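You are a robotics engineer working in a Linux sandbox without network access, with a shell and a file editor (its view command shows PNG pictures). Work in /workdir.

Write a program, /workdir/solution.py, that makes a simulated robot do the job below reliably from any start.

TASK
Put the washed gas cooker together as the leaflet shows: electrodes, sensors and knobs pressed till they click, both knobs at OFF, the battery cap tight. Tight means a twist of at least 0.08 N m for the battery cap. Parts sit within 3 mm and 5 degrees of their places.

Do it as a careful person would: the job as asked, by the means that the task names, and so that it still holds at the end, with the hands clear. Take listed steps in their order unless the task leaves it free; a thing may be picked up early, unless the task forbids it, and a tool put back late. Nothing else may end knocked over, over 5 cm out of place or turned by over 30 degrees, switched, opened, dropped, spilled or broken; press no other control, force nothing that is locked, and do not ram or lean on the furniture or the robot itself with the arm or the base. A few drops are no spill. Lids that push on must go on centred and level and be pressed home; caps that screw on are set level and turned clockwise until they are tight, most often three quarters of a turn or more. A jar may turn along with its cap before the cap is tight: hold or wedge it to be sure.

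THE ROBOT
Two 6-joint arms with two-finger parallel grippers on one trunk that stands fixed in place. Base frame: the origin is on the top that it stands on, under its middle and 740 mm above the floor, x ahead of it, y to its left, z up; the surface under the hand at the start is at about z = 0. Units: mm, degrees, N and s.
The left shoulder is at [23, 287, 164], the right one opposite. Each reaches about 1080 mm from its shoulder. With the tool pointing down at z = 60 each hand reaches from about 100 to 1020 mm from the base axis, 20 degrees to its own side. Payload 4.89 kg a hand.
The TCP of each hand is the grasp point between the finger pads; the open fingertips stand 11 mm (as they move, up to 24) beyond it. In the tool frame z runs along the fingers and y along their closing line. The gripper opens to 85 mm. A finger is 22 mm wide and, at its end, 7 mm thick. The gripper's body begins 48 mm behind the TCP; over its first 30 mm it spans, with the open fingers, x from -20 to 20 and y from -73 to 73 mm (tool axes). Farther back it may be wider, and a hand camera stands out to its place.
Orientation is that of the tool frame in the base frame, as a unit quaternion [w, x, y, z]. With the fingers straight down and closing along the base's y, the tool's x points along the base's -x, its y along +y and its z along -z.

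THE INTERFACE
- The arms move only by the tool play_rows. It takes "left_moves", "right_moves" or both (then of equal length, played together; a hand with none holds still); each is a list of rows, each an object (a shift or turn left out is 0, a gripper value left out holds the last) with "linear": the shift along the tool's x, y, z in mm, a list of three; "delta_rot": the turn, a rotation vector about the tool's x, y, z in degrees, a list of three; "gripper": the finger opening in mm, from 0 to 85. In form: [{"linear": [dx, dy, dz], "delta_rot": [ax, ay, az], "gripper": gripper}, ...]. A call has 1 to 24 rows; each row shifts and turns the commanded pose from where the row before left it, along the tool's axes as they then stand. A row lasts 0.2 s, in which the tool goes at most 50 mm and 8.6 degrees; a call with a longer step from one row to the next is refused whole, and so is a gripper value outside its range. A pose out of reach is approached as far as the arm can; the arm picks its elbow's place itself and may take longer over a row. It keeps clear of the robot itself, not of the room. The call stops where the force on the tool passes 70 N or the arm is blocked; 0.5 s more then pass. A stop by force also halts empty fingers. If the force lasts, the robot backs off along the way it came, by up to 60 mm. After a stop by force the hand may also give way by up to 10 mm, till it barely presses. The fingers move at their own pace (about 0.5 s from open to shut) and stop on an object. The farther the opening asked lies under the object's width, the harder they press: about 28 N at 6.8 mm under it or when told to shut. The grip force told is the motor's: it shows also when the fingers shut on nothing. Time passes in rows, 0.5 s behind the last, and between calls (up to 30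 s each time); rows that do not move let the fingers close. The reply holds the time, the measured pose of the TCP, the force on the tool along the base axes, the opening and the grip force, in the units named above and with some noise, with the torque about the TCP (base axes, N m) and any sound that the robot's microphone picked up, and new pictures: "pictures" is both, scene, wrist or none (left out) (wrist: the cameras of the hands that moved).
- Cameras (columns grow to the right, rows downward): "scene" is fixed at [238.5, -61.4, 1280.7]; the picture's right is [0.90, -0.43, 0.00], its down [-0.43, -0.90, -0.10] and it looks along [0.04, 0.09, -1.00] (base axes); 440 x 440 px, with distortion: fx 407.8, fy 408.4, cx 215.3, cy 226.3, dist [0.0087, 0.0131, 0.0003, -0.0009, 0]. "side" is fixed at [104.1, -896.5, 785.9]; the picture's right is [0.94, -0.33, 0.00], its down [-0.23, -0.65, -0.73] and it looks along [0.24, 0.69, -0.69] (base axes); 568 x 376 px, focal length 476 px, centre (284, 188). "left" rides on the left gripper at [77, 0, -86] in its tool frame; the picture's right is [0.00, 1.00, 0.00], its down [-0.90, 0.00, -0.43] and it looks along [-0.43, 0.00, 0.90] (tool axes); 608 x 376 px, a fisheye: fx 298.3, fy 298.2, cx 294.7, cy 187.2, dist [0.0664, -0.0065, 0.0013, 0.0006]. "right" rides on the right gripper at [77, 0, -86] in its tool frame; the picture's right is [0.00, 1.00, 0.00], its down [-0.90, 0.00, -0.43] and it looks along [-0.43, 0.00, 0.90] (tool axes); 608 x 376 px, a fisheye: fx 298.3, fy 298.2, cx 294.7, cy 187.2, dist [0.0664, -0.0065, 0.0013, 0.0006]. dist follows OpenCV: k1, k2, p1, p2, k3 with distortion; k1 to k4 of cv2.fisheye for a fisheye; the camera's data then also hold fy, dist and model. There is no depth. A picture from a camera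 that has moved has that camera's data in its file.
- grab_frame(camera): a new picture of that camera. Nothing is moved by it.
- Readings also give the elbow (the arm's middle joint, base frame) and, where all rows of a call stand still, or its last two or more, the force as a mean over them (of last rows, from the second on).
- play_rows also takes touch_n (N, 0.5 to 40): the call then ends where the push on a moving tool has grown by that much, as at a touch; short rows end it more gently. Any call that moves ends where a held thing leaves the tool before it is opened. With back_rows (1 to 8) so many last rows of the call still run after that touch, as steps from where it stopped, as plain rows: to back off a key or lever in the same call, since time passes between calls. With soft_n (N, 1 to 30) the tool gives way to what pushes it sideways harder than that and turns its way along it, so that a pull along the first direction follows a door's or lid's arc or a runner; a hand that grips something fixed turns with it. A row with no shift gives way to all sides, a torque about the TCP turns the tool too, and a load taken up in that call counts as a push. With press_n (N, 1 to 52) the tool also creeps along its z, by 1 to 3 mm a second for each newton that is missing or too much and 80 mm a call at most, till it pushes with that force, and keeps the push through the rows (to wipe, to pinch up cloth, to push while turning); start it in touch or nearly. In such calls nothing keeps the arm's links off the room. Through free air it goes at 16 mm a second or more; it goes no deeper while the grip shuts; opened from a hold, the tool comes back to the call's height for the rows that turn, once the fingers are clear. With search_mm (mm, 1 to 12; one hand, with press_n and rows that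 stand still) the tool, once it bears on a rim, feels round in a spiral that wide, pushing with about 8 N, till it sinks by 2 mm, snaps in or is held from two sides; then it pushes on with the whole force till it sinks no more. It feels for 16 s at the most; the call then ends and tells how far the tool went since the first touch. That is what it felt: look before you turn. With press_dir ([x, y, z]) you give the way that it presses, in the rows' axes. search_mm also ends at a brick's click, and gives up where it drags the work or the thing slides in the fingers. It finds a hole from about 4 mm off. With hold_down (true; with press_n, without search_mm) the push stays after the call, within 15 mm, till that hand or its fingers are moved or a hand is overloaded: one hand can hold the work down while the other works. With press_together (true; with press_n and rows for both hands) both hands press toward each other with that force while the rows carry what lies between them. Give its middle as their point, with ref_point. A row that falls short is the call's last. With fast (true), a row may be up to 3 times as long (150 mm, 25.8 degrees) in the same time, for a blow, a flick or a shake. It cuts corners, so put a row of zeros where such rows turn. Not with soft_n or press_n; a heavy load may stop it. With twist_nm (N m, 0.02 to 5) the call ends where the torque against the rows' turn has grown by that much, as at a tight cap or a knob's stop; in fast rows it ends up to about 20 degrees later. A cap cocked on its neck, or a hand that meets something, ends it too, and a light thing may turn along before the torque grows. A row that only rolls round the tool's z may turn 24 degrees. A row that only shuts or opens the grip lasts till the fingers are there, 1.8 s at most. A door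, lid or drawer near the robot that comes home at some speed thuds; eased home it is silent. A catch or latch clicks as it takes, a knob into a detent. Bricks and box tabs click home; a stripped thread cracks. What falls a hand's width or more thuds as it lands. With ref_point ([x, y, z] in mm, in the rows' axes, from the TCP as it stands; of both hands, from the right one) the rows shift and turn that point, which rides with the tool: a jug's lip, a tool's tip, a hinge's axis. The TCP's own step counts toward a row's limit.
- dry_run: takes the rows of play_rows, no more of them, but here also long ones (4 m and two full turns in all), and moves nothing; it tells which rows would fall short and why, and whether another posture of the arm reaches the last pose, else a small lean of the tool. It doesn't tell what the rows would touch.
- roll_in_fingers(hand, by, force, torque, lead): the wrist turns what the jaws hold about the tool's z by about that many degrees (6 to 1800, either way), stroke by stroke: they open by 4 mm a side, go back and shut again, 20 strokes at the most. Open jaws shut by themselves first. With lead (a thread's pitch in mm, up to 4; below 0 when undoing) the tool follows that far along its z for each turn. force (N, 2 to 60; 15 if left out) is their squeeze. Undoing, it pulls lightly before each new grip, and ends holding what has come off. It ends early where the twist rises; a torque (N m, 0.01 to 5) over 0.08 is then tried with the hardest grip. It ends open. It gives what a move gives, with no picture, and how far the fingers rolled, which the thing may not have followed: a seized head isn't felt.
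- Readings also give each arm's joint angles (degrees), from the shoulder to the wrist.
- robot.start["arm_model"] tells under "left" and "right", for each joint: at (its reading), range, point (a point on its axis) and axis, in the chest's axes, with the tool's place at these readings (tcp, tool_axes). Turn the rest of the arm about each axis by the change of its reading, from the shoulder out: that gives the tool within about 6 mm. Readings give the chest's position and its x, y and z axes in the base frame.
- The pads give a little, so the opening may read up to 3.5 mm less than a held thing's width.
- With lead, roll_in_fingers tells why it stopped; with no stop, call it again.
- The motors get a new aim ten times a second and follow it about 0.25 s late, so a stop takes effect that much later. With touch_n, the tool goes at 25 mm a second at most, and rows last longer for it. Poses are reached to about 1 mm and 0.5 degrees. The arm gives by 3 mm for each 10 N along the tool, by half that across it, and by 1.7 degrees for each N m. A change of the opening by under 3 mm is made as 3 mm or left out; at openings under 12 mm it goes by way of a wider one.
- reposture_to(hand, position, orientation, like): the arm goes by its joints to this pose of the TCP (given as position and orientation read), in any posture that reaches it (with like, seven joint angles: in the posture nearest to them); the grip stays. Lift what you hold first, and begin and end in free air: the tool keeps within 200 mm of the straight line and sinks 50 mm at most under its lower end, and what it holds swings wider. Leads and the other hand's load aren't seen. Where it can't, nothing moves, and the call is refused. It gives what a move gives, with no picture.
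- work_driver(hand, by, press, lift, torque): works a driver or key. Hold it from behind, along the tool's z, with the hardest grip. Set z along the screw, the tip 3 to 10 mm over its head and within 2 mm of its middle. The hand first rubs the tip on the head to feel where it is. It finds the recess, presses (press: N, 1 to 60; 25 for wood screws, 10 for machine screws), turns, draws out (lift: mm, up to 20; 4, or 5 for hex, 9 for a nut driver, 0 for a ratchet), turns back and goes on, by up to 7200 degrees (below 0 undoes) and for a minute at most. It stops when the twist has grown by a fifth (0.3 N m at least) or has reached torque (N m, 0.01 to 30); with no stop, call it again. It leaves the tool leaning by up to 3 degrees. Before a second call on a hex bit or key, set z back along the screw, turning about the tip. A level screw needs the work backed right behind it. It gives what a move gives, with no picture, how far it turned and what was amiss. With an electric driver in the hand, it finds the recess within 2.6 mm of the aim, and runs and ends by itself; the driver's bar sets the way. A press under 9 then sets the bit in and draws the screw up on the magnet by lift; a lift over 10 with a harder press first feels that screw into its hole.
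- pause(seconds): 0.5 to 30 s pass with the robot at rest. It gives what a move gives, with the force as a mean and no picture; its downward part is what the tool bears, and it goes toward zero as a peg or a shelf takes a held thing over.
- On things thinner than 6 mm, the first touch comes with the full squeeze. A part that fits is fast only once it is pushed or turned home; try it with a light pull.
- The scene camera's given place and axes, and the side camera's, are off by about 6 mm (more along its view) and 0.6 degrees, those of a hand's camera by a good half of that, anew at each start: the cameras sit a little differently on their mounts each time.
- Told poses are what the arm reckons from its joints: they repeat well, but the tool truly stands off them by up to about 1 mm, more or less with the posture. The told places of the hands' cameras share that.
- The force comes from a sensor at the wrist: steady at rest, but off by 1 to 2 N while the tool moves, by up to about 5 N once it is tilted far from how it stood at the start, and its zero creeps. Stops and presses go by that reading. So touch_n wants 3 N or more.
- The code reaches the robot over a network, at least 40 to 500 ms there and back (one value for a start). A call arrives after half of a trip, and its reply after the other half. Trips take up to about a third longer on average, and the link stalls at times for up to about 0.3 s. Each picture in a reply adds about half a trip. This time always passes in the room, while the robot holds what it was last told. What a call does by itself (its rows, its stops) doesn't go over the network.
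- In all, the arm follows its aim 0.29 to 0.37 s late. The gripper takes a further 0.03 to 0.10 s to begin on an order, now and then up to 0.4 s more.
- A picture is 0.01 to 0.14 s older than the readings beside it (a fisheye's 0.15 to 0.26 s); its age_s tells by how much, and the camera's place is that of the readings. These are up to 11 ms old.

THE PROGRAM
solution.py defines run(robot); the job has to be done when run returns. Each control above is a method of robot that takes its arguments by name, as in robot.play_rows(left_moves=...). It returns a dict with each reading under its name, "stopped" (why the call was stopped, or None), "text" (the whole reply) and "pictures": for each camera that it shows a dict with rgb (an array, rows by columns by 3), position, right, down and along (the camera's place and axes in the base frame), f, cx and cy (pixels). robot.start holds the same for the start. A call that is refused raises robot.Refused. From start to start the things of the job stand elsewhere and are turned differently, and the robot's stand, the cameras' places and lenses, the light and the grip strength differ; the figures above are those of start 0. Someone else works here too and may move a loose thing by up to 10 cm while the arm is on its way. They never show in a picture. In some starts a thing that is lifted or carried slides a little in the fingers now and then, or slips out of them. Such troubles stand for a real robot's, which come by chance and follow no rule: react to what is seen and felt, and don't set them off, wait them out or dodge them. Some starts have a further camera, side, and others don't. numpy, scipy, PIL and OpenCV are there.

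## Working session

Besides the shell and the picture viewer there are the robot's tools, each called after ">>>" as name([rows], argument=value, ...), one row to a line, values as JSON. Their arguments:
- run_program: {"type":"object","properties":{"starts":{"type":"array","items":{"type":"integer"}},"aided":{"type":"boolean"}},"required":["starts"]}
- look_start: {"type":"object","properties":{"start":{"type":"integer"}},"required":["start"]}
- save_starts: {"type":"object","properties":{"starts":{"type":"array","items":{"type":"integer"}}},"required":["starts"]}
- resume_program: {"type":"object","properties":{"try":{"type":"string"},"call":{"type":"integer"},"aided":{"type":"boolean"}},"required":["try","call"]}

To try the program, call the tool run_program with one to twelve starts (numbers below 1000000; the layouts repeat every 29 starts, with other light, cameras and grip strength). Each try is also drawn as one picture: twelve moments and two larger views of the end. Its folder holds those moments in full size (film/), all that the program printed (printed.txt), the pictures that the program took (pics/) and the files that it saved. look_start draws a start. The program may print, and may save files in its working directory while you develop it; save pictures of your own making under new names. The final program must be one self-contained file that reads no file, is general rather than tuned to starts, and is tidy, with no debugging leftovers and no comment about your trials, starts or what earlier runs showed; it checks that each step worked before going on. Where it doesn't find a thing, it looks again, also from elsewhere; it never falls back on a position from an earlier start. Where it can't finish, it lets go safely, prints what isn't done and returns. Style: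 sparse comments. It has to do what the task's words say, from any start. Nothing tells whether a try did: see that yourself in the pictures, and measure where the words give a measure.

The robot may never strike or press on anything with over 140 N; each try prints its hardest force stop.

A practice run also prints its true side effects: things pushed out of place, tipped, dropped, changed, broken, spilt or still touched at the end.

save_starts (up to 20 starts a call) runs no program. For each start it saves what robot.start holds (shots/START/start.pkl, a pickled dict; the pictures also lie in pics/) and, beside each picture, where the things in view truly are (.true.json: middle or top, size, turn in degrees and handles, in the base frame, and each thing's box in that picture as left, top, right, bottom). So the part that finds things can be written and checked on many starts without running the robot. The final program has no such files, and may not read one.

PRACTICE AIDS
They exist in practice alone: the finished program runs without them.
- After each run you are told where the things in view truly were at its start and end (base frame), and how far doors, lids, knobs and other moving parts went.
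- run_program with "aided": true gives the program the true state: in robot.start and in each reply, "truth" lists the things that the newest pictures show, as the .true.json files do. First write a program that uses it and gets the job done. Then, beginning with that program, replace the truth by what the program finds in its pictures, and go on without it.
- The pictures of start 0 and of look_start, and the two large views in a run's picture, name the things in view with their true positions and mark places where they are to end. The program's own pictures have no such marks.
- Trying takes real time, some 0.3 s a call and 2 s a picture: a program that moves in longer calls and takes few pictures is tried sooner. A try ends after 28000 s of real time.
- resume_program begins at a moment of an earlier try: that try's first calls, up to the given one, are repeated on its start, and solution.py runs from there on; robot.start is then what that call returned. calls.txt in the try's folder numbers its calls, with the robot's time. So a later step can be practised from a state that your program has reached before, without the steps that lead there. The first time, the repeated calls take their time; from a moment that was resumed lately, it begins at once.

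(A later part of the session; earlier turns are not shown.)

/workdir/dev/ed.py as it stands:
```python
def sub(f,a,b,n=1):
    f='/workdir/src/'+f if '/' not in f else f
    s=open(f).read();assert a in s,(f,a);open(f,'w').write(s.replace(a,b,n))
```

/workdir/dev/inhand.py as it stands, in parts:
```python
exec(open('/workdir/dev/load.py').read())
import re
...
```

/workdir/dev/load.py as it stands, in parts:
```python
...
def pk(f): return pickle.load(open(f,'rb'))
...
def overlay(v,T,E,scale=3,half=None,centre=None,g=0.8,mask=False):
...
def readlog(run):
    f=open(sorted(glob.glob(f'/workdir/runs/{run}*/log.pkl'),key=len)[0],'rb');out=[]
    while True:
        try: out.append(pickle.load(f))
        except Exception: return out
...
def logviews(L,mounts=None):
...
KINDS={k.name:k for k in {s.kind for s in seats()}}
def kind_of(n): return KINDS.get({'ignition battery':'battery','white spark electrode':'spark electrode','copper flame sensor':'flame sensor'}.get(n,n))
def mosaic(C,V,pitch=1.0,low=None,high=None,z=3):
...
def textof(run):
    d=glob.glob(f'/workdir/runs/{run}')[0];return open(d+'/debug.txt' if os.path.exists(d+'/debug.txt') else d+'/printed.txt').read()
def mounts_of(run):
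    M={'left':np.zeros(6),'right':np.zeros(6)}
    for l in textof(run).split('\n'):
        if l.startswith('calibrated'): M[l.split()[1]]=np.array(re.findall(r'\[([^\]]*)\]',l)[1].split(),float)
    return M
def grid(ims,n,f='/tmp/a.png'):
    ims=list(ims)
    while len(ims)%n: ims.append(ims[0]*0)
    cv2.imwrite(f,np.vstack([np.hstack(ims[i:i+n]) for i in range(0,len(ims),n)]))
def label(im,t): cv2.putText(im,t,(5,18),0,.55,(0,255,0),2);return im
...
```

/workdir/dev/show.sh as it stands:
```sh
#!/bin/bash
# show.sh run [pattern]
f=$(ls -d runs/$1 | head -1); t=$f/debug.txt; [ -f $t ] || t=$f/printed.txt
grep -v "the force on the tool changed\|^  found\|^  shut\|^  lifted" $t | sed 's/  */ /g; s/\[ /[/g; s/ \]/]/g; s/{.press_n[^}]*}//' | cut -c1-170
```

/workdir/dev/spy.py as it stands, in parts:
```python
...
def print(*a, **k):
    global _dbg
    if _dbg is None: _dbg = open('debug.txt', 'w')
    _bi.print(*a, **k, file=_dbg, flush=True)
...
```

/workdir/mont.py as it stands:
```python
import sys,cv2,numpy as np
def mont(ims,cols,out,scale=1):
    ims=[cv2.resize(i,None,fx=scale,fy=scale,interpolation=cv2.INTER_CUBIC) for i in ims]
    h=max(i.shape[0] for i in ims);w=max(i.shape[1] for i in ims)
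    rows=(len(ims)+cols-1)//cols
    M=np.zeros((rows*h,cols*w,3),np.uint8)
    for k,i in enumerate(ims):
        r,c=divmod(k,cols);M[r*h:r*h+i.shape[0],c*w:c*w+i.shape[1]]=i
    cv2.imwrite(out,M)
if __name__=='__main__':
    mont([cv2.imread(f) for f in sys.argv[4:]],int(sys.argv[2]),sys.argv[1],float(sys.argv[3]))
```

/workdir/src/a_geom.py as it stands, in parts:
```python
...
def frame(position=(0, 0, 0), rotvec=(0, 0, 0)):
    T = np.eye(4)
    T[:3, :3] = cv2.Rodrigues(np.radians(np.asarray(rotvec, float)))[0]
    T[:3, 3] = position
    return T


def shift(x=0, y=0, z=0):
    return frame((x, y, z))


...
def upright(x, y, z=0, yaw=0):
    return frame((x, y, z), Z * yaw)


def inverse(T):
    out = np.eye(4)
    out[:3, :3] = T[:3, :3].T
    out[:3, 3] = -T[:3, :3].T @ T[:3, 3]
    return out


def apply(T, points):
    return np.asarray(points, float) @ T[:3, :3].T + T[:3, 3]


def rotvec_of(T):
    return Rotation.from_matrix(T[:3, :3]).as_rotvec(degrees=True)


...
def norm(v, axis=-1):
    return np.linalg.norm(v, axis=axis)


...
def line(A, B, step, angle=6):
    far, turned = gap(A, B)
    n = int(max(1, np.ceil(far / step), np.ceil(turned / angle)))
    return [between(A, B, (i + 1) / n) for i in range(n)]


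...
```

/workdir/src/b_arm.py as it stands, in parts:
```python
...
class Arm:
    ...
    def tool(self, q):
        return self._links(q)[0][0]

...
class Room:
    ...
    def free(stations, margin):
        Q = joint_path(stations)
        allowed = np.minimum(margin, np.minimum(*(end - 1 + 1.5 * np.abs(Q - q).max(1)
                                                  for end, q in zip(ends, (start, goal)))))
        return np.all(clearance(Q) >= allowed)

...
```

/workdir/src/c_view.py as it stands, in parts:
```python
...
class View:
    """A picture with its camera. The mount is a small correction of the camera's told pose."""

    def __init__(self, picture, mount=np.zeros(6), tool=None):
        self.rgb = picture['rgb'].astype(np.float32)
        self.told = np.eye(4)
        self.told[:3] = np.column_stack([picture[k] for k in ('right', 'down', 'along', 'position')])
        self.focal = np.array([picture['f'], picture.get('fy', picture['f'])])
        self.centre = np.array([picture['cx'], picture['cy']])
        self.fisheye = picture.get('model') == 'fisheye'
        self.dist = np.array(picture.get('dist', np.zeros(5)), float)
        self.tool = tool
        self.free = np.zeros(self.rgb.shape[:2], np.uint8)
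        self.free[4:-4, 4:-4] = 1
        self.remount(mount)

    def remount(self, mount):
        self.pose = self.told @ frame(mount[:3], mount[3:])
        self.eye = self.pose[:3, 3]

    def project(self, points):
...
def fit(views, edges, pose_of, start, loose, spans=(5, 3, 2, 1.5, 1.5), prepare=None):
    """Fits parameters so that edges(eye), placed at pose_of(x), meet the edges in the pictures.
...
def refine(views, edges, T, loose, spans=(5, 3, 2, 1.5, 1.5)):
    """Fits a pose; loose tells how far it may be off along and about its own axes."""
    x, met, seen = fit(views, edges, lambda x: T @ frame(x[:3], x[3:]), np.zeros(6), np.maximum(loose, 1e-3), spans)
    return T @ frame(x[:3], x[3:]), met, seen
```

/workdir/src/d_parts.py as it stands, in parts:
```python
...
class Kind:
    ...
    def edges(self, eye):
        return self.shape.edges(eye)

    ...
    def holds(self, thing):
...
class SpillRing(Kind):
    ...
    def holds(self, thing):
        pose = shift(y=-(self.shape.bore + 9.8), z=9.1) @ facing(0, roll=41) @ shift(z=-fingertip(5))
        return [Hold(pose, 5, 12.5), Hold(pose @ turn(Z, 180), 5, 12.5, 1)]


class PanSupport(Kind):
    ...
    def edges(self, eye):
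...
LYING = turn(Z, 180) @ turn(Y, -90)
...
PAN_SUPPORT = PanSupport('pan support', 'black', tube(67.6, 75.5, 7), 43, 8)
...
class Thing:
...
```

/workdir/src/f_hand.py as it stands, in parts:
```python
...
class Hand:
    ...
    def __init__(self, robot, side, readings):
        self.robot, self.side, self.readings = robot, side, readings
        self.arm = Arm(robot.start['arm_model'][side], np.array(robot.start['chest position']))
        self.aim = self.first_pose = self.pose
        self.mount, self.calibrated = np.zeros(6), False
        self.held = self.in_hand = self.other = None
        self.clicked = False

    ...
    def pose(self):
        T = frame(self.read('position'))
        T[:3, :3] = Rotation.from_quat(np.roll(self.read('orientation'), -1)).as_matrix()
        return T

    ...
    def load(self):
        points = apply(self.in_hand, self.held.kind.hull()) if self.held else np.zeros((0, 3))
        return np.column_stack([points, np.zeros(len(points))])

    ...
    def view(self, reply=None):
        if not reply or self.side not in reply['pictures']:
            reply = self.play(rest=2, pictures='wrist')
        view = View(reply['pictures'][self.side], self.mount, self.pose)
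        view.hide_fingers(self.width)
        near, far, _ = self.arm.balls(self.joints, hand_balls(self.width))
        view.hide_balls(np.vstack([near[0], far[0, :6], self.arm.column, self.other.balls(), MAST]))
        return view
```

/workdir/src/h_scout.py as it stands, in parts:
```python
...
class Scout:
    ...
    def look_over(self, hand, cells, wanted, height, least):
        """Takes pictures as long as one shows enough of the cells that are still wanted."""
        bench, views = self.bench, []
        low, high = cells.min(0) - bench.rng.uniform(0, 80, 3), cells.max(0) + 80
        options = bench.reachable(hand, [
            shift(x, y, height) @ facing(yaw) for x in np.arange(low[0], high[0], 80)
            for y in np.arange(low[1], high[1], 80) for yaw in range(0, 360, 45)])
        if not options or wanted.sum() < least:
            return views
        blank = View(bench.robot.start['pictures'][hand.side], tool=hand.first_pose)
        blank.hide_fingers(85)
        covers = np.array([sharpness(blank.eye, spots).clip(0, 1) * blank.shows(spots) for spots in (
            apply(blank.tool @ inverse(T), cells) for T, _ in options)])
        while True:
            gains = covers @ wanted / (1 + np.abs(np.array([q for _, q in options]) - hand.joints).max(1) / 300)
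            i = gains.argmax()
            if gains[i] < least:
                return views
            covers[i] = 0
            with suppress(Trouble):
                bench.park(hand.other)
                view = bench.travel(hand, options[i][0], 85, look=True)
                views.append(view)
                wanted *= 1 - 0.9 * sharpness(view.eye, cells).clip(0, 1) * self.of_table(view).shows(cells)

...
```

View /tmp/a.png

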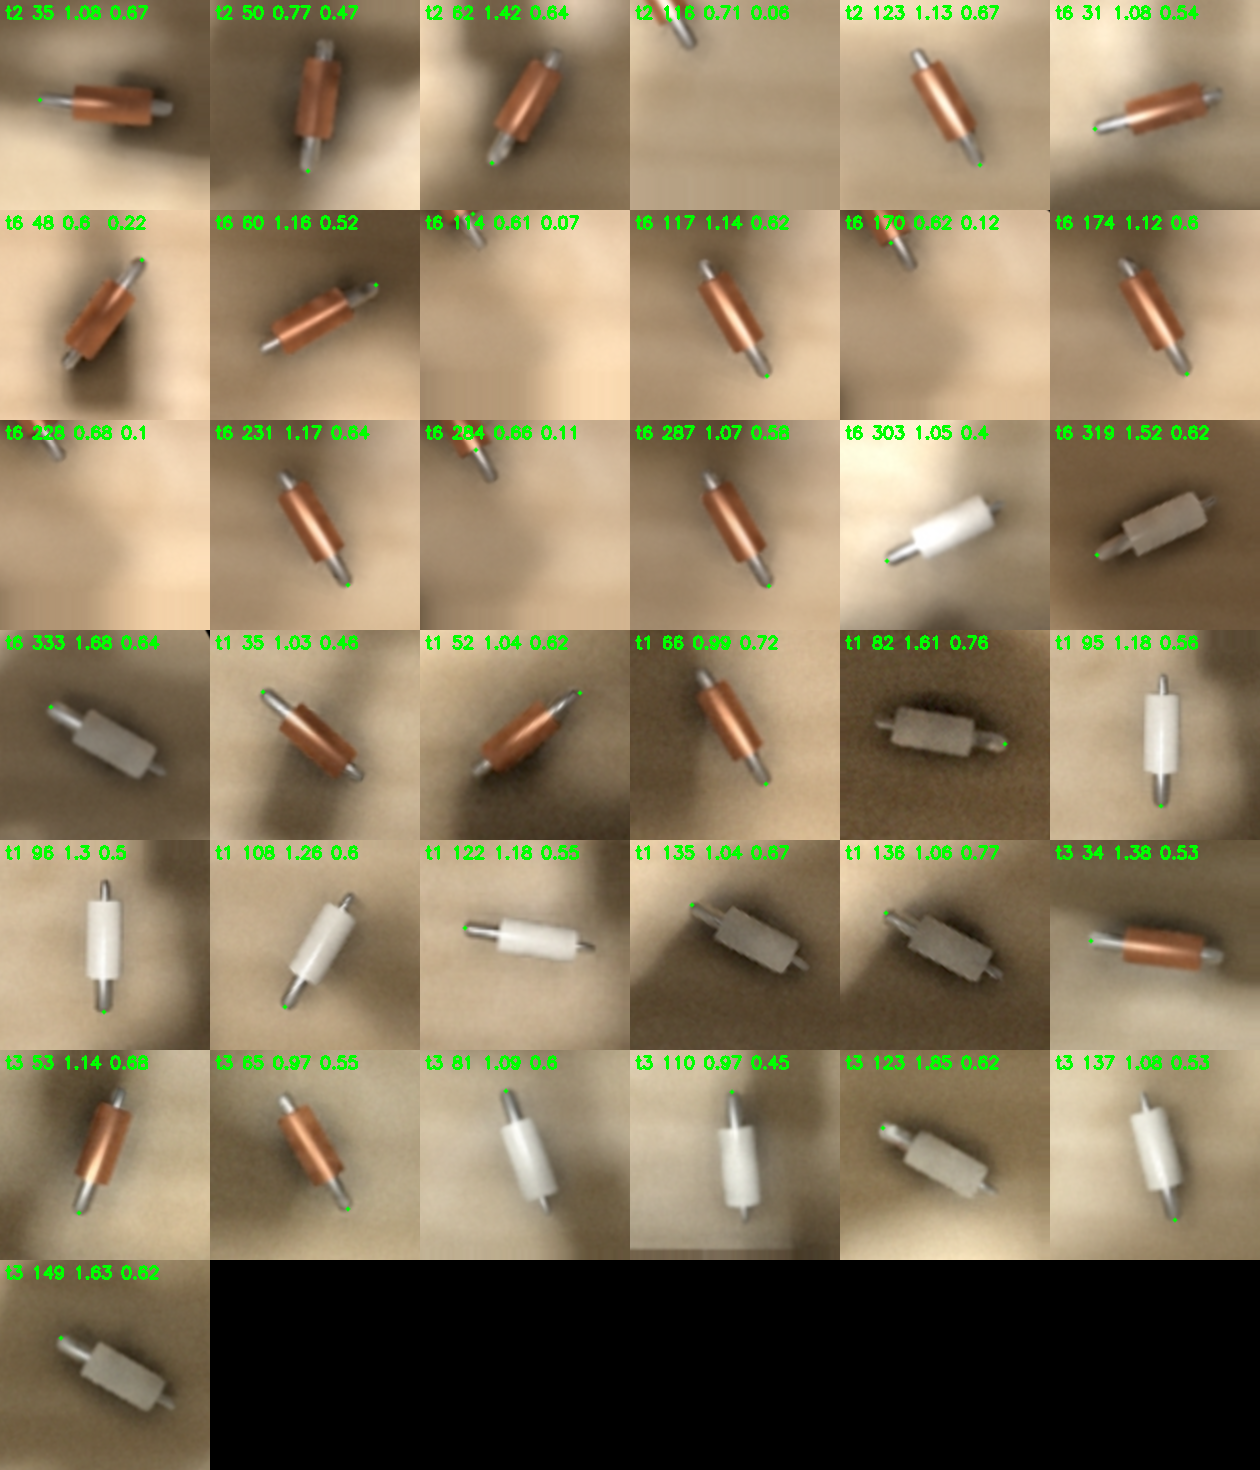

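```bash
cd /workdir && for s in 1 2 3 4 5 6; do echo "-- $s"; dev/show.sh 017_start$s | awk '/^== 4 /{exit} /^==/{h=$2} /plan direct/{p=$3" "$7" "$9$10$11} /in hand/{ih=$0} /^ down/{printf "\n%s %s |%s |%s",h,p,ih,$0} /^ pressed/{printf " |%s",$0}  /^ again/{printf " |ag %s %s",$4,$7} /went since/{printf " S"}' | sed 's/False//g; s/in hand//; s/ 8\.[0-9] / /g; s/ 8\.[0-9] / /g'; echo; done | cut -c1-230
```

```text
-- 1

0 left 1.7 [153.65.-34.] |  [-0.4 -0.3 -0.5] 0.55 slid [0.1 0.6 -4.7] 0.75 | down [-0.1 0.3 5.3] [-0.6 0. -3.3]  S | pressed [-1.9 -3.4 -3.2] [-2.1 -0.2 -1.9] True
1 right 1.7 [-40.150.9.] |  [0.6 0.6 0.9] 0.65 slid [-0.2 0.5 1.7] 0.6 | down [0.1 0.2 8.3] [-2.4 1.5 2.8]  S | pressed [-0.6 1.1 1.2] [-2.7 1.3 2.8] True
2 left 1.7 [40.150.-9.] |  [-0.3 -0.7 -0.4] 0.26 slid [0.2 0.1 -5.2] 0.52 | down [-0.3 0.9 6.4] [0.2 0.3 -1.7]  S | pressed [-0.2 -4.5 -2.6] [-1.2 0. -1.3] True
3 left 3.3 [144.86.-25.] |  [-1.3 0.6 -1.7] 0.5 slid [0.1 0.5 -3.4] 0.58 | down [-0.3 -0.5 6.8] [-0.3 -0.5 -3.1]  S | pressed [-2. -4.6 -1.6] [-0.9 0.5 -2.3] True
-- 2

0 left 1.7 [116.112.-26.] |  [-0.1 0.4 -0.1] 0.23 slid [0.1 -0.6 -4.5] 0.5 | down [-0.5 -0.7 -1.1] [-0.9 -2.1 -0.9]  | pressed [-0.1 -0.7 -10.7] [-1.9 -2.9 13.5] True
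1 left 1.7 [40.150.-9.] |  [0.2 0.8 0.2] 0.48 slid [-0.1 1.8 0.1] 0.65 | down [0.1 0.5 2.3] [-0.5 -0.8 3.1]  | pressed [0.2 0.7 -4.5] [-0.8 -2.3 16.9]  |ag -12.7] 34.5] |ag -15.9] 34.9]
1 left 1.7 [40.150.-9.] |  [0.1 0.3 0.1] 0.57 slid [0. -2.1 3.8] 0.39 | down [0.3 0. -4.2] [-0.7 -0.6 1.7]  | pressed [0.3 -1.9 -15.4] [1.3 -5.7 23.5]  |ag -18.7] 33.9] |ag -22.2] 33.8]
1 left 1.7 [40.150.-9.] |  [0. 0.1 0.] 0.51 slid [0.2 -0.1 -5.7] 0.58 | down [-0.2 -0.2 -4.4] [-0.6 -0.5 2.]  | pressed [0.9 -2.5 -27.4] [3.6 -9.1 10.1]  |ag -30.2] 31.6] |ag -33.4] 34.5]
1 left 1.7 [-39.151.9.] |  [0.1 1. 0.2] 0.55 slid [-0.1 1.4 0.1] 0.6 | down [0.1 0.2 -3.] [-0.6 -0.3 4.7]  | pressed [-0. -1.4 -9.5] [-0.6 -7. 23.8]  |ag -12.6] 33.5] |ag -15.8] 34.1]
1 left 1.7 [-39.151.9.] |  [0.4 0.7 0.6] 0.5 slid [0.1 -1.7 2.8] 0.36 | down [-0.2 0. -3.9] [-0.7 -0.5 2.]  | pressed [-0.2 -2.1 -15.7] [0.2 -7.5 23.4]  |ag -18.7] 34.1] |ag -22.5] 31.3]
-- 3

0 left 1.7 [121.106.-27.] |  [-0. 0.5 -0.] 0.31 slid [0.2 -0.1 -4.9] 0.61 | down [-0.1 -0.2 5.5] [-1.7 0.5 0.4]  S | pressed [-2.9 -5.1 -3.5] [3.7 4.8 7.8]  |ag -6.8] 30.8]
1 right 1.7 [-40.150.9.] |  [0.1 0.6 0.1] 0.58 slid [-0.1 0.6 0.1] 0.55 | down [-0.3 -0.1 1.8] [-2.2 -3.5 0.1]  | pressed [-0.4 0. 0.7] [-7.7 -3.4 22.] True
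2 left 1.7 [143.82.-32.] |  [-0.5 0.7 -0.7] 0.21 slid [0.1 0.1 -5.5] 0.43 | down [-0.3 -0.3 5.7] [-1.2 0.3 0.3]  S | pressed [-1.6 -2.3 -2.7] [-1. -0.7 1.8] True
3 left 1.7 [143.82.-32.] |  [-0.4 0.7 -0.5] 0.24 slid [0.2 -0.1 -7.2] 0.44 | down [-0.4 0. 4.3] [-2.6 0.2 1.5]  S | pressed [-2.8 -2.6 -3.8] [-2. -2.9 3.] True
-- 4

0 right 1.7 [-158.57.35.] |  [-0.1 0.1 -0.1] 0.53 slid [-0. 0.1 -0.2] 0.51 | down [0.2 0.2 2.1] [0.9 0.1 0.4]  | pressed [0.3 -0.2 -7.1] [-4.1 -1.5 19.1] True
1 right 1.7 [-40.150.9.] |  [0. 0. 0.] 0.57 slid [-0. 0. -0.] 0.55 | down [-0.2 0.4 2.1] [0.7 0.3 0.6]  | pressed [-0.3 -0.3 -5.4] [-3.5 -1.8 18.] True
2 left 1.7 [128.99.-28.] |  [-0.4 -0.5 -0.6] 0.21 slid [0. 0.5 -5.] 0.64 | down [-0.7 -0.2 5.] [4.3 -3.8 -0.1]  S | pressed [-1.6 -1.7 -5.] [10.3 -10.7 5.1]  |ag -23.5] 8.6]
3 right 3.3 [167.44.-29.] |  [-0.4 0.1 -0.6] 0.49 slid [0. 0.1 -1.] 0.53 | down [0.1 -0.4 1.] [-2.9 0.1 -0.1]  | pressed [0. -0.4 -4.9] [-3.8 0.1 19.6] True
-- 5

0 left 1.7 [67.142.-15.] |  [0.2 -0.1 0.2] 0.27 slid [0.1 0.5 -3.8] 0.47 | down [0.1 -0.9 -0.7] [1.8 -0.4 0.]  | pressed [0.1 -0.4 -9.9] [-1.4 0.5 16.1] True
1 left 1.7 [79.136.-17.] |  [-0.1 0. -0.1] 0.29 slid [-0. 0.6 -3.7] 0.66 | down [-0.4 -0.7 -0.6] [1.3 -1.1 -0.3]  | pressed [-0.4 -0.3 -11.4] [-4.9 3.8 17.9] True
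2 right 0.0 [-153.59.41.] |  [-0.2 -0.4 -0.2] 0.44 slid [0. -0.5 -2.8] 0.65 | down [0.5 -0. -0.9] [0.7 0.9 0.9]  | pressed [1. 0.4 -6.1] [1.1 3.1 20.] True
3 right 1.7 [-143.82.32.] |  [-0.4 0.1 -0.5] 0.52 slid [-0. -0. -1.1] 0.52 | down [-0.1 -0.5 0.9] [0.7 -2.2 0.1]  | pressed [0. -0.8 -6.2] [0.4 -2.8 20.6] True
-- 6

0 left 1.7 [96.126.-21.] |  [-0.2 -0.5 -0.2] 0.54 slid [-0. -0.4 -0.5] 0.55 | down [-0.3 0.1 1.3] [0.4 -0.3 1.3]  | pressed [-0.7 -0.2 -5.4] [-6.5 3.2 20.1] True
1 right 1.7 [-143.82.32.] |  [-0.6 0.2 -0.6] 0.66 slid [0. 0.2 -1.7] 0.68 | down [0.6 0.7 1.2] [2.9 2.6 1.5]  | pressed [0.4 0. -5.9] [2.9 3.9 14.8]  |ag -14.7] 32.4] |ag -17.7] 31.2]
1 right 1.7 [-143.82.32.] |  [-0.4 0.5 -0.5] 0.33 slid [0. 0.3 -1.] 0.33 | down [0.5 -0. -3.9] [3.1 2.6 -0.7]  | pressed [0.3 -2. -17.9] [-2. -1.3 24.5]  |ag -20.8] 35.7] |ag -24.] 35.6]
1 right 1.7 [-143.82.32.] |  [0. 0.4 -0.] 0.31 slid [0.2 0.1 -5.3] 0.48 | down [0. -0.1 -4.5] [3.3 3.1 0.1]  | pressed [-0.1 -2.3 -29.] [-1.5 -2.4 19.8]  |ag -31.8] 31.8] |ag -35.] 32.3]
1 right 1.7 [-39.151.9.] |  [-0.3 0.1 -0.3] 0.58 slid [0.1 0.1 -0.7] 0.59 | down [-0. 0.3 1.5] [3.3 2.5 0.8]  | pressed [0.4 -0.4 -6.] [-0.8 1.6 16.5]  |ag -13.3] 32.7] |ag -16.3] 35.6]
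1 right 1.7 [-39.151.9.] |  [-0.6 -0.1 -0.7] 0.25 slid [0. 0.3 -2.6] 0.36 | down [0.2 -0.3 -4.2] [3. 2.3 -0.1]  | pressed [-0. -1.6 -16.6] [-2. -1.2 24.8]  |ag -19.7] 31.4] |ag -22.7] 35.7]
1 right 1.7 [-39.151.9.] |  [-0.7 0.3 -1.] 0.31 slid [0.2 -0.3 -7.3] 0.39 | down [0.4 0.1 -3.7] [3.3 2.6 0.2]  | pressed [-0.2 -1.9 -22.5] [-1.7 -1.9 24.3]  |ag -25.7] 33.2] |ag -28.7] 32.]
1 right 1.7 [-39.150.9.] |  [-0.1 0.6 -0.1] 0.68 slid [-0. 0.5 -0.3] 0.63 | down [0.3 -0.2 1.5] [3.6 2.8 1.2]  | pressed [0.4 -0.5 -5.1] [3.4 3.6 15.4]  |ag -13.7] 32.3] |ag -16.9] 31.8]
1 right 1.7 [-39.150.9.] |  [-0.7 -0.1 -0.9] 0.27 slid [0.1 0.2 -2.5] 0.33 | down [0.2 -0.3 -4.5] [3.2 2.9 -0.4]  | pressed [0.2 -1.8 -16.9] [-2.1 -1.5 24.7]  |ag -20.] 31.7] |ag -22.9] 35.4]
1 right 1.7 [-39.150.9.] |  [-0.3 -0.1 -0.4] 0.33 slid [0.2 -0.2 -5.9] 0.53 | down [0. 0.1 -4.2] [3.4 2.8 -0.4]  | pressed [0.3 -1.9 -28.8] [-1. -4.3 18.5]  |ag -31.8] 36.1] |ag -34.8] 31.6]
1 right 1.7 [-40.150.9.] |  [0.1 0.7 0.1] 0.83 slid [-0. 0.6 0.3] 0.81 | down [0.2 0. 2.] [3.5 2.9 1.2]  | pressed [0.6 -0.2 -5.] [2.9 3.4 15.6]  |ag -13.] 31.9] |ag -16.] 35.5]
1 right 1.7 [-40.150.9.] |  [0.4 -0.4 0.5] 0.27 slid [0. -0. -2.8] 0.39 | down [0.5 0.2 -4.3] [2.6 2.9 -0.2]  | pressed [0.4 -1.9 -16.1] [-1.5 -1.7 24.1]  |ag -19.2] 35.3] |ag -22.2] 36.3]
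1 right 1.7 [-40.150.9.] |  [-0.7 0.1 -0.9] 0.39 slid [0.2 -0.4 -6.7] 0.37 | down [0.4 -0.1 -3.8] [2.5 2.9 -0.4]  | pressed [0.6 -1.7 -22.1] [-1.1 -2.3 23.8]  |ag -25.2] 31.9] |ag -28.2] 36.2]
1 right 1.7 [-40.150.9.] |  [0. 0.4 0.1] 0.71 slid [-0.1 0.2 0.3] 0.62 | down [0. 0.4 1.9] [2.7 3.1 0.9]  | pressed [-0.5 0.2 -5.] [-4.5 2.9 19.8] True
2 left 1.7 [81.135.-18.] |  [-0.5 -0.3 -0.5] 0.59 slid [-0. -0.2 -1.4] 0.58 | down [0.2 -0.4 6.9] [0.2 0. 0.2]  S | pressed [-1.8 -2.8 -3.] [0.4 0.4 2.5] True
3 left 1.7 [143.82.-32.] |  [-0.6 0.6 -0.9] 0.26 slid [0.1 0.2 -3.4] 0.3 9.3 | down [-0.4 -0.5 4.9] [0.7 -0.6 -0.3]  S | pressed [-1.4 -1.2 0.4] [1.2 -1.8 -1.] True
```

```bash
cd /workdir && cat dev/inhand.py; cat > dev/t21.py <<'EOF'
import sys; sys.path.insert(0,'/workdir/dev')
from load import *
# in-hand pin pictures with the nominal model
ims=[]
for run in sys.argv[1:]:
    L=readlog(run);V={v.n:v for v in logviews(L,mounts_of(run))};tx=textof(run).split('\n');n0=0
    for i,l in enumerate(tx):
        if l.startswith('=='): n0=int(l.split('#')[1].split()[0]);kind=SENSOR if 'sensor' in l else ELECTRODE if 'electrode' in l else None;first=True
        if l.startswith('  plan'): cost=float(l.split(']')[1].split()[0])
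        if l.startswith('  in hand') and kind and first:
            first=False
            v=V[sorted(k for k in V if k>n0 and V[k].width<11)[0]]
            h=min(kind.holds(Thing(kind,LYING)),key=lambda h:abs(h.cost-cost)+(0.01 if h is None else 0))
            T=v.tool@inverse(h.pose)
            E=kind.edges(apply(inverse(T),v.eye))
            im=overlay(v,T,E[::3],4,(26,42))
            ims.append(label(im,f'{run[-1:]} {v.n} {v.side[0]} '+re.findall(r'\[([^\]]*)\]',l)[1].split()[2]+' c%.0f'%cost))
if os.path.exists('/tmp/a.png'): os.remove('/tmp/a.png')
grid(ims,7)
EOF
python3 dev/t21.py 017_start1 017_start2 017_start3 017_start4 017_start5
```

```text
exec(open('/workdir/dev/load.py').read())
import re
def mounts_of(run):
    d=glob.glob(f'/workdir/runs/{run}')[0];f=d+'/debug.txt' if os.path.exists(d+'/debug.txt') else d+'/printed.txt';M={'left':np.zeros(6),'right':np.zeros(6)}
    for l in open(f):
        if l.startswith('calibrated'): M[l.split()[1]]=np.array(re.findall(r'\[([^\]]*)\]',l)[1].split(),float)
    return M
if __name__=='__main__':
  ims=[]
  for run in sys.argv[1:]:
    V=logviews(readlog(run),mounts_of(run))
    for v in V:
        if v.tag in('flame sensor','spark electrode') and 7<v.width<10.5:
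            im=overlay(v,v.tool,np.array([[0,0,0.]]),scale=3,half=(42,62),centre=apply(v.tool,[0,0,30]));cv2.putText(im,f'{run[-2:]} #{v.n}',(5,20),0,.6,(0,255,0),2);ims.append(im)
  while len(ims)%6: ims.append(ims[0]*0)
  cv2.imwrite('/tmp/a.png',np.vstack([np.hstack(ims[i:i+6]) for i in range(0,len(ims),6)]))
```

View /tmp/a.png

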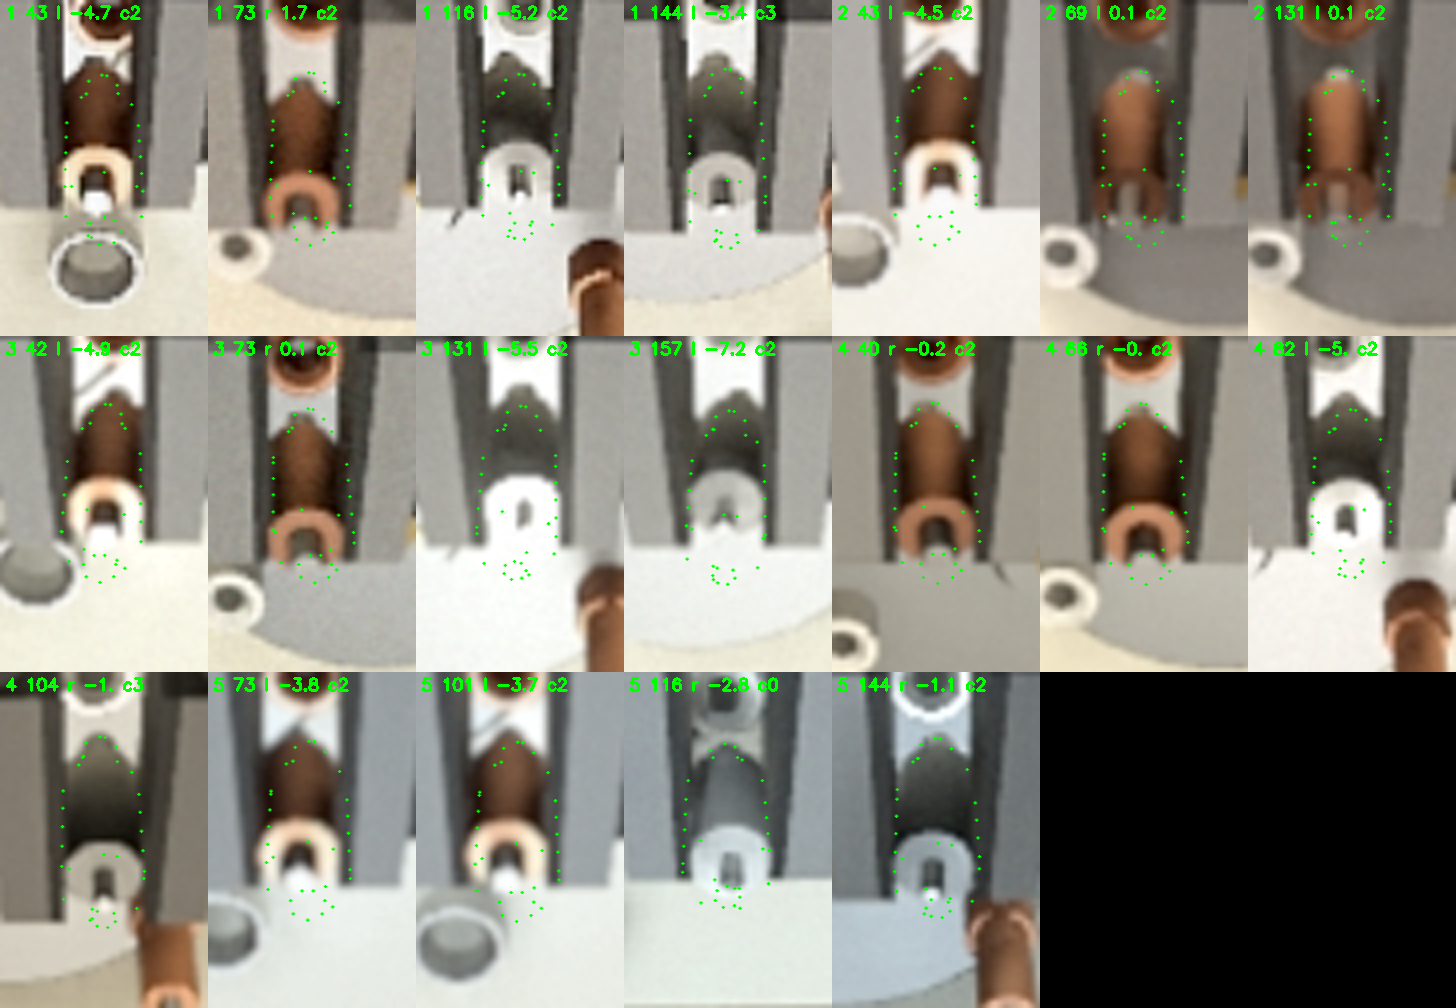

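```bash
cd /workdir && cat > dev/t22.py <<'EOF'
import sys; sys.path.insert(0,'/workdir/dev')
from load import *
for run in sys.argv[1:]:
    L=readlog(run);M=mounts_of(run);print(run,M)
    for v in logviews(L,M):
        if 7<v.width<11 and v.n<150:
            D=inverse(v.tool)@v.told;r=L[v.n][2]
            print(v.n,v.side,D[:3,3].round(2),rotvec_of(D).round(2),'tip px',v.project(apply(v.tool,[[11,0,24.2]]))[0].round(1),np.round(r[v.side+'_joint angles']),r['pictures'][v.side].get('age_s'),r[v.side+'_moment'])
EOF
python3 dev/t22.py 017_start1 017_start2 | cut -c1-220
```

```text
017_start1 {'left': array([ 1.15, -0.72, -4.71, -0.23,  0.01, -0.08]), 'right': array([ 0.57,  1.45, -3.76, -0.33, -0.09,  0.  ])}
43 left [ 75.55   0.66 -86.63] [-20.06 -20.09  88.31] tip px [290.6 210.8] [ -3.  22.   0. 108.  86.  37.  38.] 0.253 [-0.22, 0.15, -0.08]
73 right [ 76.81   0.36 -85.8 ] [-19.94 -19.93  88.38] tip px [293.  209.9] [ -5.  21.   0. 111.  90.  35.  42.] 0.16 [-0.38, -0.18, -0.18]
116 left [ 75.64   0.49 -86.62] [-19.98 -20.15  88.32] tip px [291.4 211.1] [-12.  14.   0. 122.  97.  33.  46.] 0.234 [-0.26, 0.07, -0.04]
144 left [ 76.     0.54 -86.63] [-20.01 -19.99  88.34] tip px [290.7 212.1] [ 13.  31.   0. 102. 102.  23.  57.] 0.236 [-0.2, 0.12, -0.05]
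017_start2 {'left': array([ 0.8 , -0.15,  0.67,  0.31, -0.15, -0.06]), 'right': array([-0.  , -0.76,  2.93,  0.13,  0.28,  0.13])}
43 left [ 75.48  -0.75 -86.55] [-19.92 -20.04  88.43] tip px [295.8 213.9] [-24.  20.   0. 111.  77.  44.  29.] 0.224 [-0.26, 0.08, -0.05]
69 left [ 76.46   1.36 -85.26] [-19.94 -20.03  88.34] tip px [290.6 217.4] [ 38.  54.   0.  51.  44. 121. -17.] 0.223 [0.0, -0.08, -0.12]
85 left [ 76.06   1.61 -85.16] [-19.89 -20.01  88.32] tip px [290.  216.9] [ 38.  53.   0.  51.  44. 121. -17.] 0.235 [-0.03, -0.09, -0.11]
98 left [ 76.07   1.31 -85.29] [-19.99 -19.99  88.35] tip px [290.4 216.5] [ 38.  53.   0.  50.  43. 121. -16.] 0.233 [-0.09, -0.11, -0.09]
131 left [ 76.3    0.94 -85.21] [-20.07 -20.07  88.32] tip px [291.3 216.6] [ 38.  53.   0.  51.  44. 121. -17.] 0.226 [-0.09, -0.12, -0.07]
144 left [ 76.22   1.52 -85.21] [-19.99 -20.05  88.38] tip px [290.2 216.8] [ 38.  53.   0.  51.  44. 121. -16.] 0.212 [-0.06, -0.09, -0.07]
```

```bash
cd /workdir && cat > dev/t23.py <<'EOF'
import sys; sys.path.insert(0,'/workdir/dev')
from load import *
run=sys.argv[1]
L=readlog(run);M=mounts_of(run)
print(L[0][2]['pictures']['left'].keys(), L[0][2]['pictures']['left']['right'],L[0][2]['pictures']['left']['position'])
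for v in logviews(L,M):
    if v.n<int(sys.argv[2]):
        d=v.told[:3,3]-apply(v.tool,[77,0,-86]);r=L[v.n][2]
        print(v.n,v.side[0],'world',d.round(2),'tool',(d@v.tool[:3,:3]).round(2),v.tool[:3,3].round(),np.round(r[v.side+'_joint angles']))
EOF
python3 dev/t23.py 017_start2 100 | cut -c1-200 | awk 'NR<8 || NR%2==0'
```

```text
dict_keys(['position', 'right', 'down', 'along', 'f', 'cx', 'cy', 'fy', 'dist', 'model', 'age_s', 'rgb']) [-4.e-04  1.e+00  2.e-04] [350.2 423.3 430.6]
0 r world [1.  0.1 0. ] tool [-1.   0.1  0. ] [560. -37. 337.] [25. 17.  0. 72. 89. 90. 25.]
0 l world [ 1.   1.  -1.1] tool [-1.   1.   1.1] [426. 422. 346.] [-22. -21.   0. 107.  86.  90. -22.]
2 l world [ 1.42  1.18 -0.91] tool [-1.18 -1.42  0.91] [433. 212. 225.] [ 11.  -9.   0. 117. 108.  90. 101.]
3 l world [ 1.13  0.96 -0.85] tool [-1.13  0.96  0.85] [432. 212. 225.] [ 11. -10.   0. 117. 107.  90.  11.]
4 l world [ 0.98  0.8  -0.7 ] tool [0.8  0.98 0.7 ] [432. 211. 225.] [ 11.  -9.   0. 117. 107.  90. -79.]
5 l world [ 1.2  1.  -0.8] tool [1.  1.2 0.8] [ 358. -180.  224.] [ 52.  24.   0.  78. 103.  90. -38.]
7 l world [ 1.    0.92 -1.09] tool [-0.92 -1.    1.09] [438. 621. 227.] [-46.  -9.   0. 116. 107.  90.  44.]
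9 l world [ 1.2   1.03 -0.7 ] tool [-1.2   1.02  0.7 ] [119. 140. 224.] [ 50. -34.   0. 131.  97.  90.  50.]
12 l world [ 1.06  1.08 -1.22] tool [-0.02 -1.51  1.21] [200. 702. 225.] [-89. -28.   0. 129. 100.  90.  46.]
15 l world [ 1.26  1.13 -1.03] tool [-1.14 -1.25  1.03] [ 278. -259.  226.] [ 61.  30.   0.  70. 100.  90. 152.]
17 l world [ 0.73  1.23 -0.92] tool [-1.38  0.35  0.92] [ 679. -180.  225.] [35. 62.  0. 14. 75. 90. 80.]
20 l world [ 0.86  0.92 -0.72] tool [ 1.26 -0.04  0.72] [120. 621. 225.] [-113.  -51.    0.  136.   85.   90.  112.]
24 r world [ 0.7   0.25 -0.4 ] tool [-0.7   0.24  0.4 ] [440. 178. 225.] [ 47.  30.   0.  70. 100.  90.  46.]
26 r world [ 0.7   0.22 -0.2 ] tool [-0.7   0.22  0.2 ] [ 126. -182.  225.] [ 42. -42.   0. 134.  92.  90.  42.]
28 r world [ 0.71 -0.08 -0.01] tool [-0.08  0.71  0.01] [ 528. -422.  224.] [-17.  -3.   0. 111. 108.  90.  73.]
30 r world [ 0.79 -0.1   0.3 ] tool [-0.1   0.79 -0.3 ] [367. 377. 225.] [ 60.  58.   0.  21.  79.  90. 150.]
33 r world [ 0.98 -0.26  0.08] tool [-0.25  0.98 -0.08] [366. -21. 225.] [ 37.   2.   0. 107. 108.  90. 127.]
43 l world [ 0.99  0.94 -1.15] tool [-1.52 -0.75 -0.55] [520. 293. 128.] [-24.  20.   0. 111.  77.  44.  29.]
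50 l world [ 1.29  0.55 -0.86] tool [-0.17  1.39  0.87] [171. 196.  68.] [ 32. -30.   0. 154. 125.  90. -28.]
69 l world [ 1.17  0.82 -0.8 ] tool [-0.54  1.36  0.74] [522.  50. 130.] [ 38.  54.   0.  51.  44. 121. -17.]
98 l world [ 1.18  0.62 -1.13] tool [-0.93  1.31  0.71] [519.  48. 141.] [ 38.  53.   0.  50.  43. 121. -16.]
```

```bash
cd /workdir && python3 - <<'EOF'
import sys; sys.path.insert(0,'/workdir/dev')
from ed import sub
sub('f_hand.py','''        self.mount, self.calibrated = np.zeros(6), False
''','''        self.lever = -apply(inverse(View(robot.start['pictures'][side]).told), self.pose[:3, 3])
        self.mount, self.calibrated = np.zeros(6), False
''')
sub('f_hand.py','''        view = View(reply['pictures'][self.side], self.mount, self.pose)
''','''        view = View(reply['pictures'][self.side], self.pose)
        view.told[:3, 3] = view.tool[:3, 3] + view.told[:3, :3] @ self.lever  # so that camera and fingers agree
        view.remount(self.mount)
''')
sub('c_view.py','def __init__(self, picture, mount=np.zeros(6), tool=None):','def __init__(self, picture, tool=None):')
sub('c_view.py','''        self.free[4:-4, 4:-4] = 1
        self.remount(mount)''','''        self.free[4:-4, 4:-4] = 1
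        self.remount(np.zeros(6))''')
sub('h_scout.py',"blank = View(bench.robot.start['pictures'][hand.side], tool=hand.first_pose)","blank = View(bench.robot.start['pictures'][hand.side], hand.first_pose)")
EOF
cat >> dev/load.py <<'EOF'
def states_of(run):
    f=open(glob.glob(f'/workdir/runs/{run}')[0]+'/states.pkl','rb');out=[]
    while True:
        try: out.append(pickle.load(f))
        except Exception: return out
def recalibrate(run,L=None):
    # mounts for logs, with the present camera model
    d=glob.glob(f'/workdir/runs/{run}')[0]
    if os.path.exists(d+'/mounts.pkl'): return pk(d+'/mounts.pkl')
    V=[v for v in logviews(L or readlog(run)) if v.n>0];C=states_of(run)[0][3]['cooker'];M={}
    for s in('left','right'):
        vs=[v for v in V if v.side==s][:3]
        def prepare(x):
            for v in vs: v.remount(x[4:])
        x,met,seen=fit(vs,cooker_edges,lambda x:C@upright(*x[:4]),np.zeros(10),(5,5,.4,2,3,3,4,.4,.4,.4),(10,8,6,4,3,2,2,1.5),prepare)
        M[s]=x[4:];print(s,x.round(2),round(met,2))
    pickle.dump(M,open(d+'/mounts.pkl','wb'));return M
def hold_from_log(kind,line,lying):
    cost=float(line.split(']')[1].split()[0]);rv=np.array(re.findall(r'\[([^\]]*)\]',line)[1].split(),float)
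    z=frame(rotvec=rv)[:3,:3]
    hs=kind.holds(Thing(kind,LYING if lying else shift()))
    hs=[h for h in hs if abs(h.cost-cost)<.06]
    return hs[0] if lying else min(hs,key=lambda h:norm(h.pose[2,:3]-z[2]))
def inhand_views(run):
    L=readlog(run);V={v.n:v for v in logviews(L,recalibrate(run,L))};tx=textof(run).split('\n');out=[]
    for l in tx:
        if l.startswith('=='): n0=int(l.split('#')[1].split()[0]);kind=KINDS[' '.join(l.split('#')[0].split()[2:-1])];first=True
        if l.startswith('  plan'): pl=l
        if l.startswith('  in hand') and first:
            first=False;m=np.array(re.findall(r'\[([^\]]*)\]',pl)[0].split(),float)
            h=hold_from_log(kind,pl,isinstance(kind,Rod) and m[2]<12)
            v=V[sorted(k for k in V if k>n0 and abs(V[k].width-h.width)<2.5)[0]];out.append((kind,h,v))
    return out
EOF
cat > dev/t24.py <<'EOF'
import sys; sys.path.insert(0,'/workdir/dev')
from load import *
for run in sys.argv[1:]:
    print(run)
    for kind,h,v in inhand_views(run):
        T=v.tool@inverse(h.pose)
        slid,ms,_=refine([v],kind.edges,T,(.5,.5,4,0,0,0),(10,7,5,3,2,1.5))
        firm,mf,_=refine([v],kind.edges,T,(.8,.8,.5,0,0,2*(kind is PAN_SUPPORT)))
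        print(f'{v.n} {v.side[0]} {kind.name[-10:]}',(inverse(T)@firm)[:3,3].round(1),round(mf,2),(inverse(T)@slid)[:3,3].round(1),round(ms,2))
EOF
python3 dev/t24.py 017_start{1,2,3,4,5,6} | sed 's/  */ /g; s/\[ /[/g; s/ \]/]/g'
```

```text
017_start1
left [-0.21 -0.33 -0.04 -0.52 -0.1 -0.92 -4.54 -0.24 -0.04 -0.08] 0.73
right [-0.43 -0.56 -0.05 0.05 -0.15 1.44 -3.81 -0.34 -0.08 -0.04] 0.68
43 l ame sensor [0.7 0.5 -0.2] 0.69 [-0.1 0.4 -1.6] 0.66
73 r ame sensor [-0. 0.2 -0.1] 0.62 [-0.1 0.2 -0.1] 0.66
116 l electrode [1.1 -0. -0.3] 0.47 [0.1 -0.1 -4.3] 0.5
144 l electrode [1.3 0.3 -0.4] 0.48 [0.1 0.3 -2.1] 0.53
157 l spill ring [-1.3 -0. -0.3] 0.67 [-1.2 0.1 -0.5] 0.69
169 l spill ring [-0. 0.1 -0.4] 0.63 [-0. 0.2 -0.5] 0.65
183 r urner head [-1.1 0.6 0.6] 0.89 [-1.1 0.6 0.7] 0.89
197 l urner head [0.6 0.3 0.6] 0.63 [0.5 0.3 1.7] 0.68
210 l flame ring [-1.1 0.4 -0.2] 0.6 [-0.9 0.3 -0.3] 0.6
222 l flame ring [-0.6 -0.2 0.2] 0.47 [0.1 0.6 -2.9] 0.48
236 l burner cap [1. 1.4 0.5] 0.59 [0.5 1.3 0.8] 0.6
248 l burner cap [-1.2 0.3 0.2] 0.79 [-1.2 0.3 0.3] 0.79
263 l an support [-0.5 0.3 0.7] 0.82 [-0.6 0.3 0.8] 0.8
276 l an support [1. 0.3 0.7] 0.81 [0.9 0.3 1.3] 0.84
288 l knob bezel [0.6 0.4 0.8] 0.75 [2.6 0.3 -4.7] 0.63
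301 r knob bezel [-0.8 0.6 0.6] 0.77 [-1. 0.6 0.9] 0.78
313 r battery [-0.1 0.3 -0.1] 0.61 [0.1 0.4 -0.3] 0.55
328 r gas knob [-0.1 1.4 0.2] 0.55 [-0.5 1.3 2.1] 0.58
347 l gas knob [0.8 0.5 0.7] 0.73 [0.6 0.7 2.6] 0.54
360 r attery cap [-0. 0.6 0.2] 0.81 [-0.1 0.6 0.3] 0.79
017_start2
left [-0.3 -0.09 0.01 0.24 -0.28 -0.9 -0.01 0.32 -0.14 -0.04] 0.68
right [-0.65 -0.03 0.05 0. -0.22 -1.63 2.63 0.11 0.31 0.12] 0.71
43 l ame sensor [0.8 0.1 -0.2] 0.55 [-0. 0.1 -1.8] 0.53
69 l ame sensor [0.2 0.7 -0.1] 0.53 [0. 0.6 -0.4] 0.52
131 l ame sensor [-0.5 0. 0.1] 0.54 [-0.1 0. 0.8] 0.55
017_start3
left [-0.38 0.46 -0.05 -0.22 -3.54 1.82 -3.71 -0.04 0.11 0.13] 0.67
right [-0.62 0.23 -0.02 -0. 3.87 0.33 -2.62 -0.15 0.13 -0.] 0.71
42 l ame sensor [1.2 0.4 -0.3] 0.56 [0.1 0.4 -2.] 0.57
73 r ame sensor [-0.5 0. 0.1] 0.62 [-0.1 0. 0.8] 0.67
131 l electrode [0.7 -0.2 -0.1] 0.17 [0.1 0.7 -3.2] 0.38
157 l electrode [0.2 -0.5 -0.] 0.28 [0.1 0.3 -4.3] 0.42
017_start4
left [-0.61 -0.75 -0.02 -0.22 -0.47 -0.58 -2.55 -0.26 -0.02 -0.02] 0.7
right [-0.3 -0.37 0.03 -0.02 2.47 0.87 4.06 -0.27 0.14 0.01] 0.7
40 r ame sensor [0.7 0.2 -0.2] 0.49 [0. 0.2 -1.3] 0.53
66 r ame sensor [-0. -0.1 -0.] 0.57 [-0. -0.1 -0.] 0.59
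82 l electrode [1.1 0.2 -0.3] 0.55 [0. 0.2 -2.1] 0.64
104 r electrode [0.9 0.3 -0.3] 0.5 [0. 0.2 -1.4] 0.56
116 r spill ring [-0.4 0.3 -0.2] 0.17 [-0.4 0.1 -0.4] 0.16
017_start5
left [-0.02 -0.26 0.03 -0.27 -2.03 0.6 3.42 -0.25 -0.31 -0.11] 0.64
right [-0.22 -0.45 0.03 0.01 1.03 2.47 5.44 0.04 0.29 0.1] 0.72
73 l ame sensor [0.9 0.4 -0.2] 0.52 [0. 0.5 -1.9] 0.5
101 l ame sensor [0.9 0. -0.3] 0.58 [-0. -0. -1.9] 0.63
116 r electrode [0.8 0.1 -0.2] 0.45 [0.2 0. -3.8] 0.68
144 r electrode [0.8 0.1 -0.2] 0.51 [0. -0.1 -1.7] 0.6
156 r spill ring [0.3 -0.1 -1.3] 0.47 [0.4 0.6 -2.3] 0.53
169 r spill ring [0.1 -0.6 -1.] 0.6 [0.2 0.2 -2.] 0.54
181 r urner head [0.8 0.2 0.] 0.64 [0.6 0.2 0.1] 0.63
194 l urner head [0.4 0.1 -0.1] 0.46 [-0.3 0.1 0.6] 0.53
211 l flame ring [-0.5 -0. 0.1] 0.64 [-0.6 -0.2 0.7] 0.61
224 r flame ring [-0.1 0.2 0.1] 0.58 [-0.1 0.2 0.1] 0.59
236 r burner cap [-0.1 0.1 -0.7] 0.72 [0. 0.1 -0.9] 0.7
248 r burner cap [-0.3 0.3 -0.2] 0.72 [-0.2 0.2 -0.4] 0.7
260 r an support [0.3 0.5 0.7] 0.76 [0.2 0.5 1.3] 0.79
273 l an support [0.3 0.1 -0.1] 0.69 [0.3 0.1 0.3] 0.69
285 l knob bezel [0.4 0.2 0.9] 0.65 [0.3 0.2 1.1] 0.65
017_start6
left [-0.76 0.43 0.03 0.02 -2.54 1.51 4.13 -0.15 0.25 0.19] 0.65
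right [-1.26 0.01 0.06 -0.03 -1.96 -0.1 6.79 -0.22 -0.04 0.04] 0.72
39 l ame sensor [0.1 0.5 -0.] 0.51 [-0. 0.4 -0.1] 0.53
68 r ame sensor [0.6 0.2 -0.2] 0.72 [-0. 0.1 -1.4] 0.67
125 r ame sensor [0.3 0. -0.1] 0.58 [0.1 0.1 -0.4] 0.58
182 r ame sensor [0.4 0.4 -0.2] 0.67 [-0.1 0.4 -1.] 0.63
239 r ame sensor [0.3 0.4 -0.1] 0.78 [0. 0.4 -0.8] 0.78
295 r ame sensor [0.4 0.3 -0.1] 0.64 [-0. 0.1 -0.6] 0.67
311 l electrode [0.3 0.6 -0.] 0.51 [0.1 0.4 -0.4] 0.48
341 l electrode [1.5 0.1 -0.3] 0.35 [0. -1. -5.7] 0.28
354 l spill ring [-0.9 -0.3 -0.1] 0.21 [-0. 0. -1.6] 0.25
383 r spill ring [-0.5 -0.3 -1.1] 0.42 [-0. 0.8 -2.5] 0.46
395 r urner head [-0.8 0.2 -0.5] 0.56 [-0.6 0.2 -0.6] 0.57
411 l urner head [-1.2 0.4 1.5] 0.67 [-1.2 0.3 2.4] 0.74
434 r flame ring [0.3 0.3 -0.2] 0.57 [0.3 0.2 -0.2] 0.57
447 r flame ring [-0.7 0.2 0.4] 0.64 [-0.7 0.2 0.5] 0.62
```

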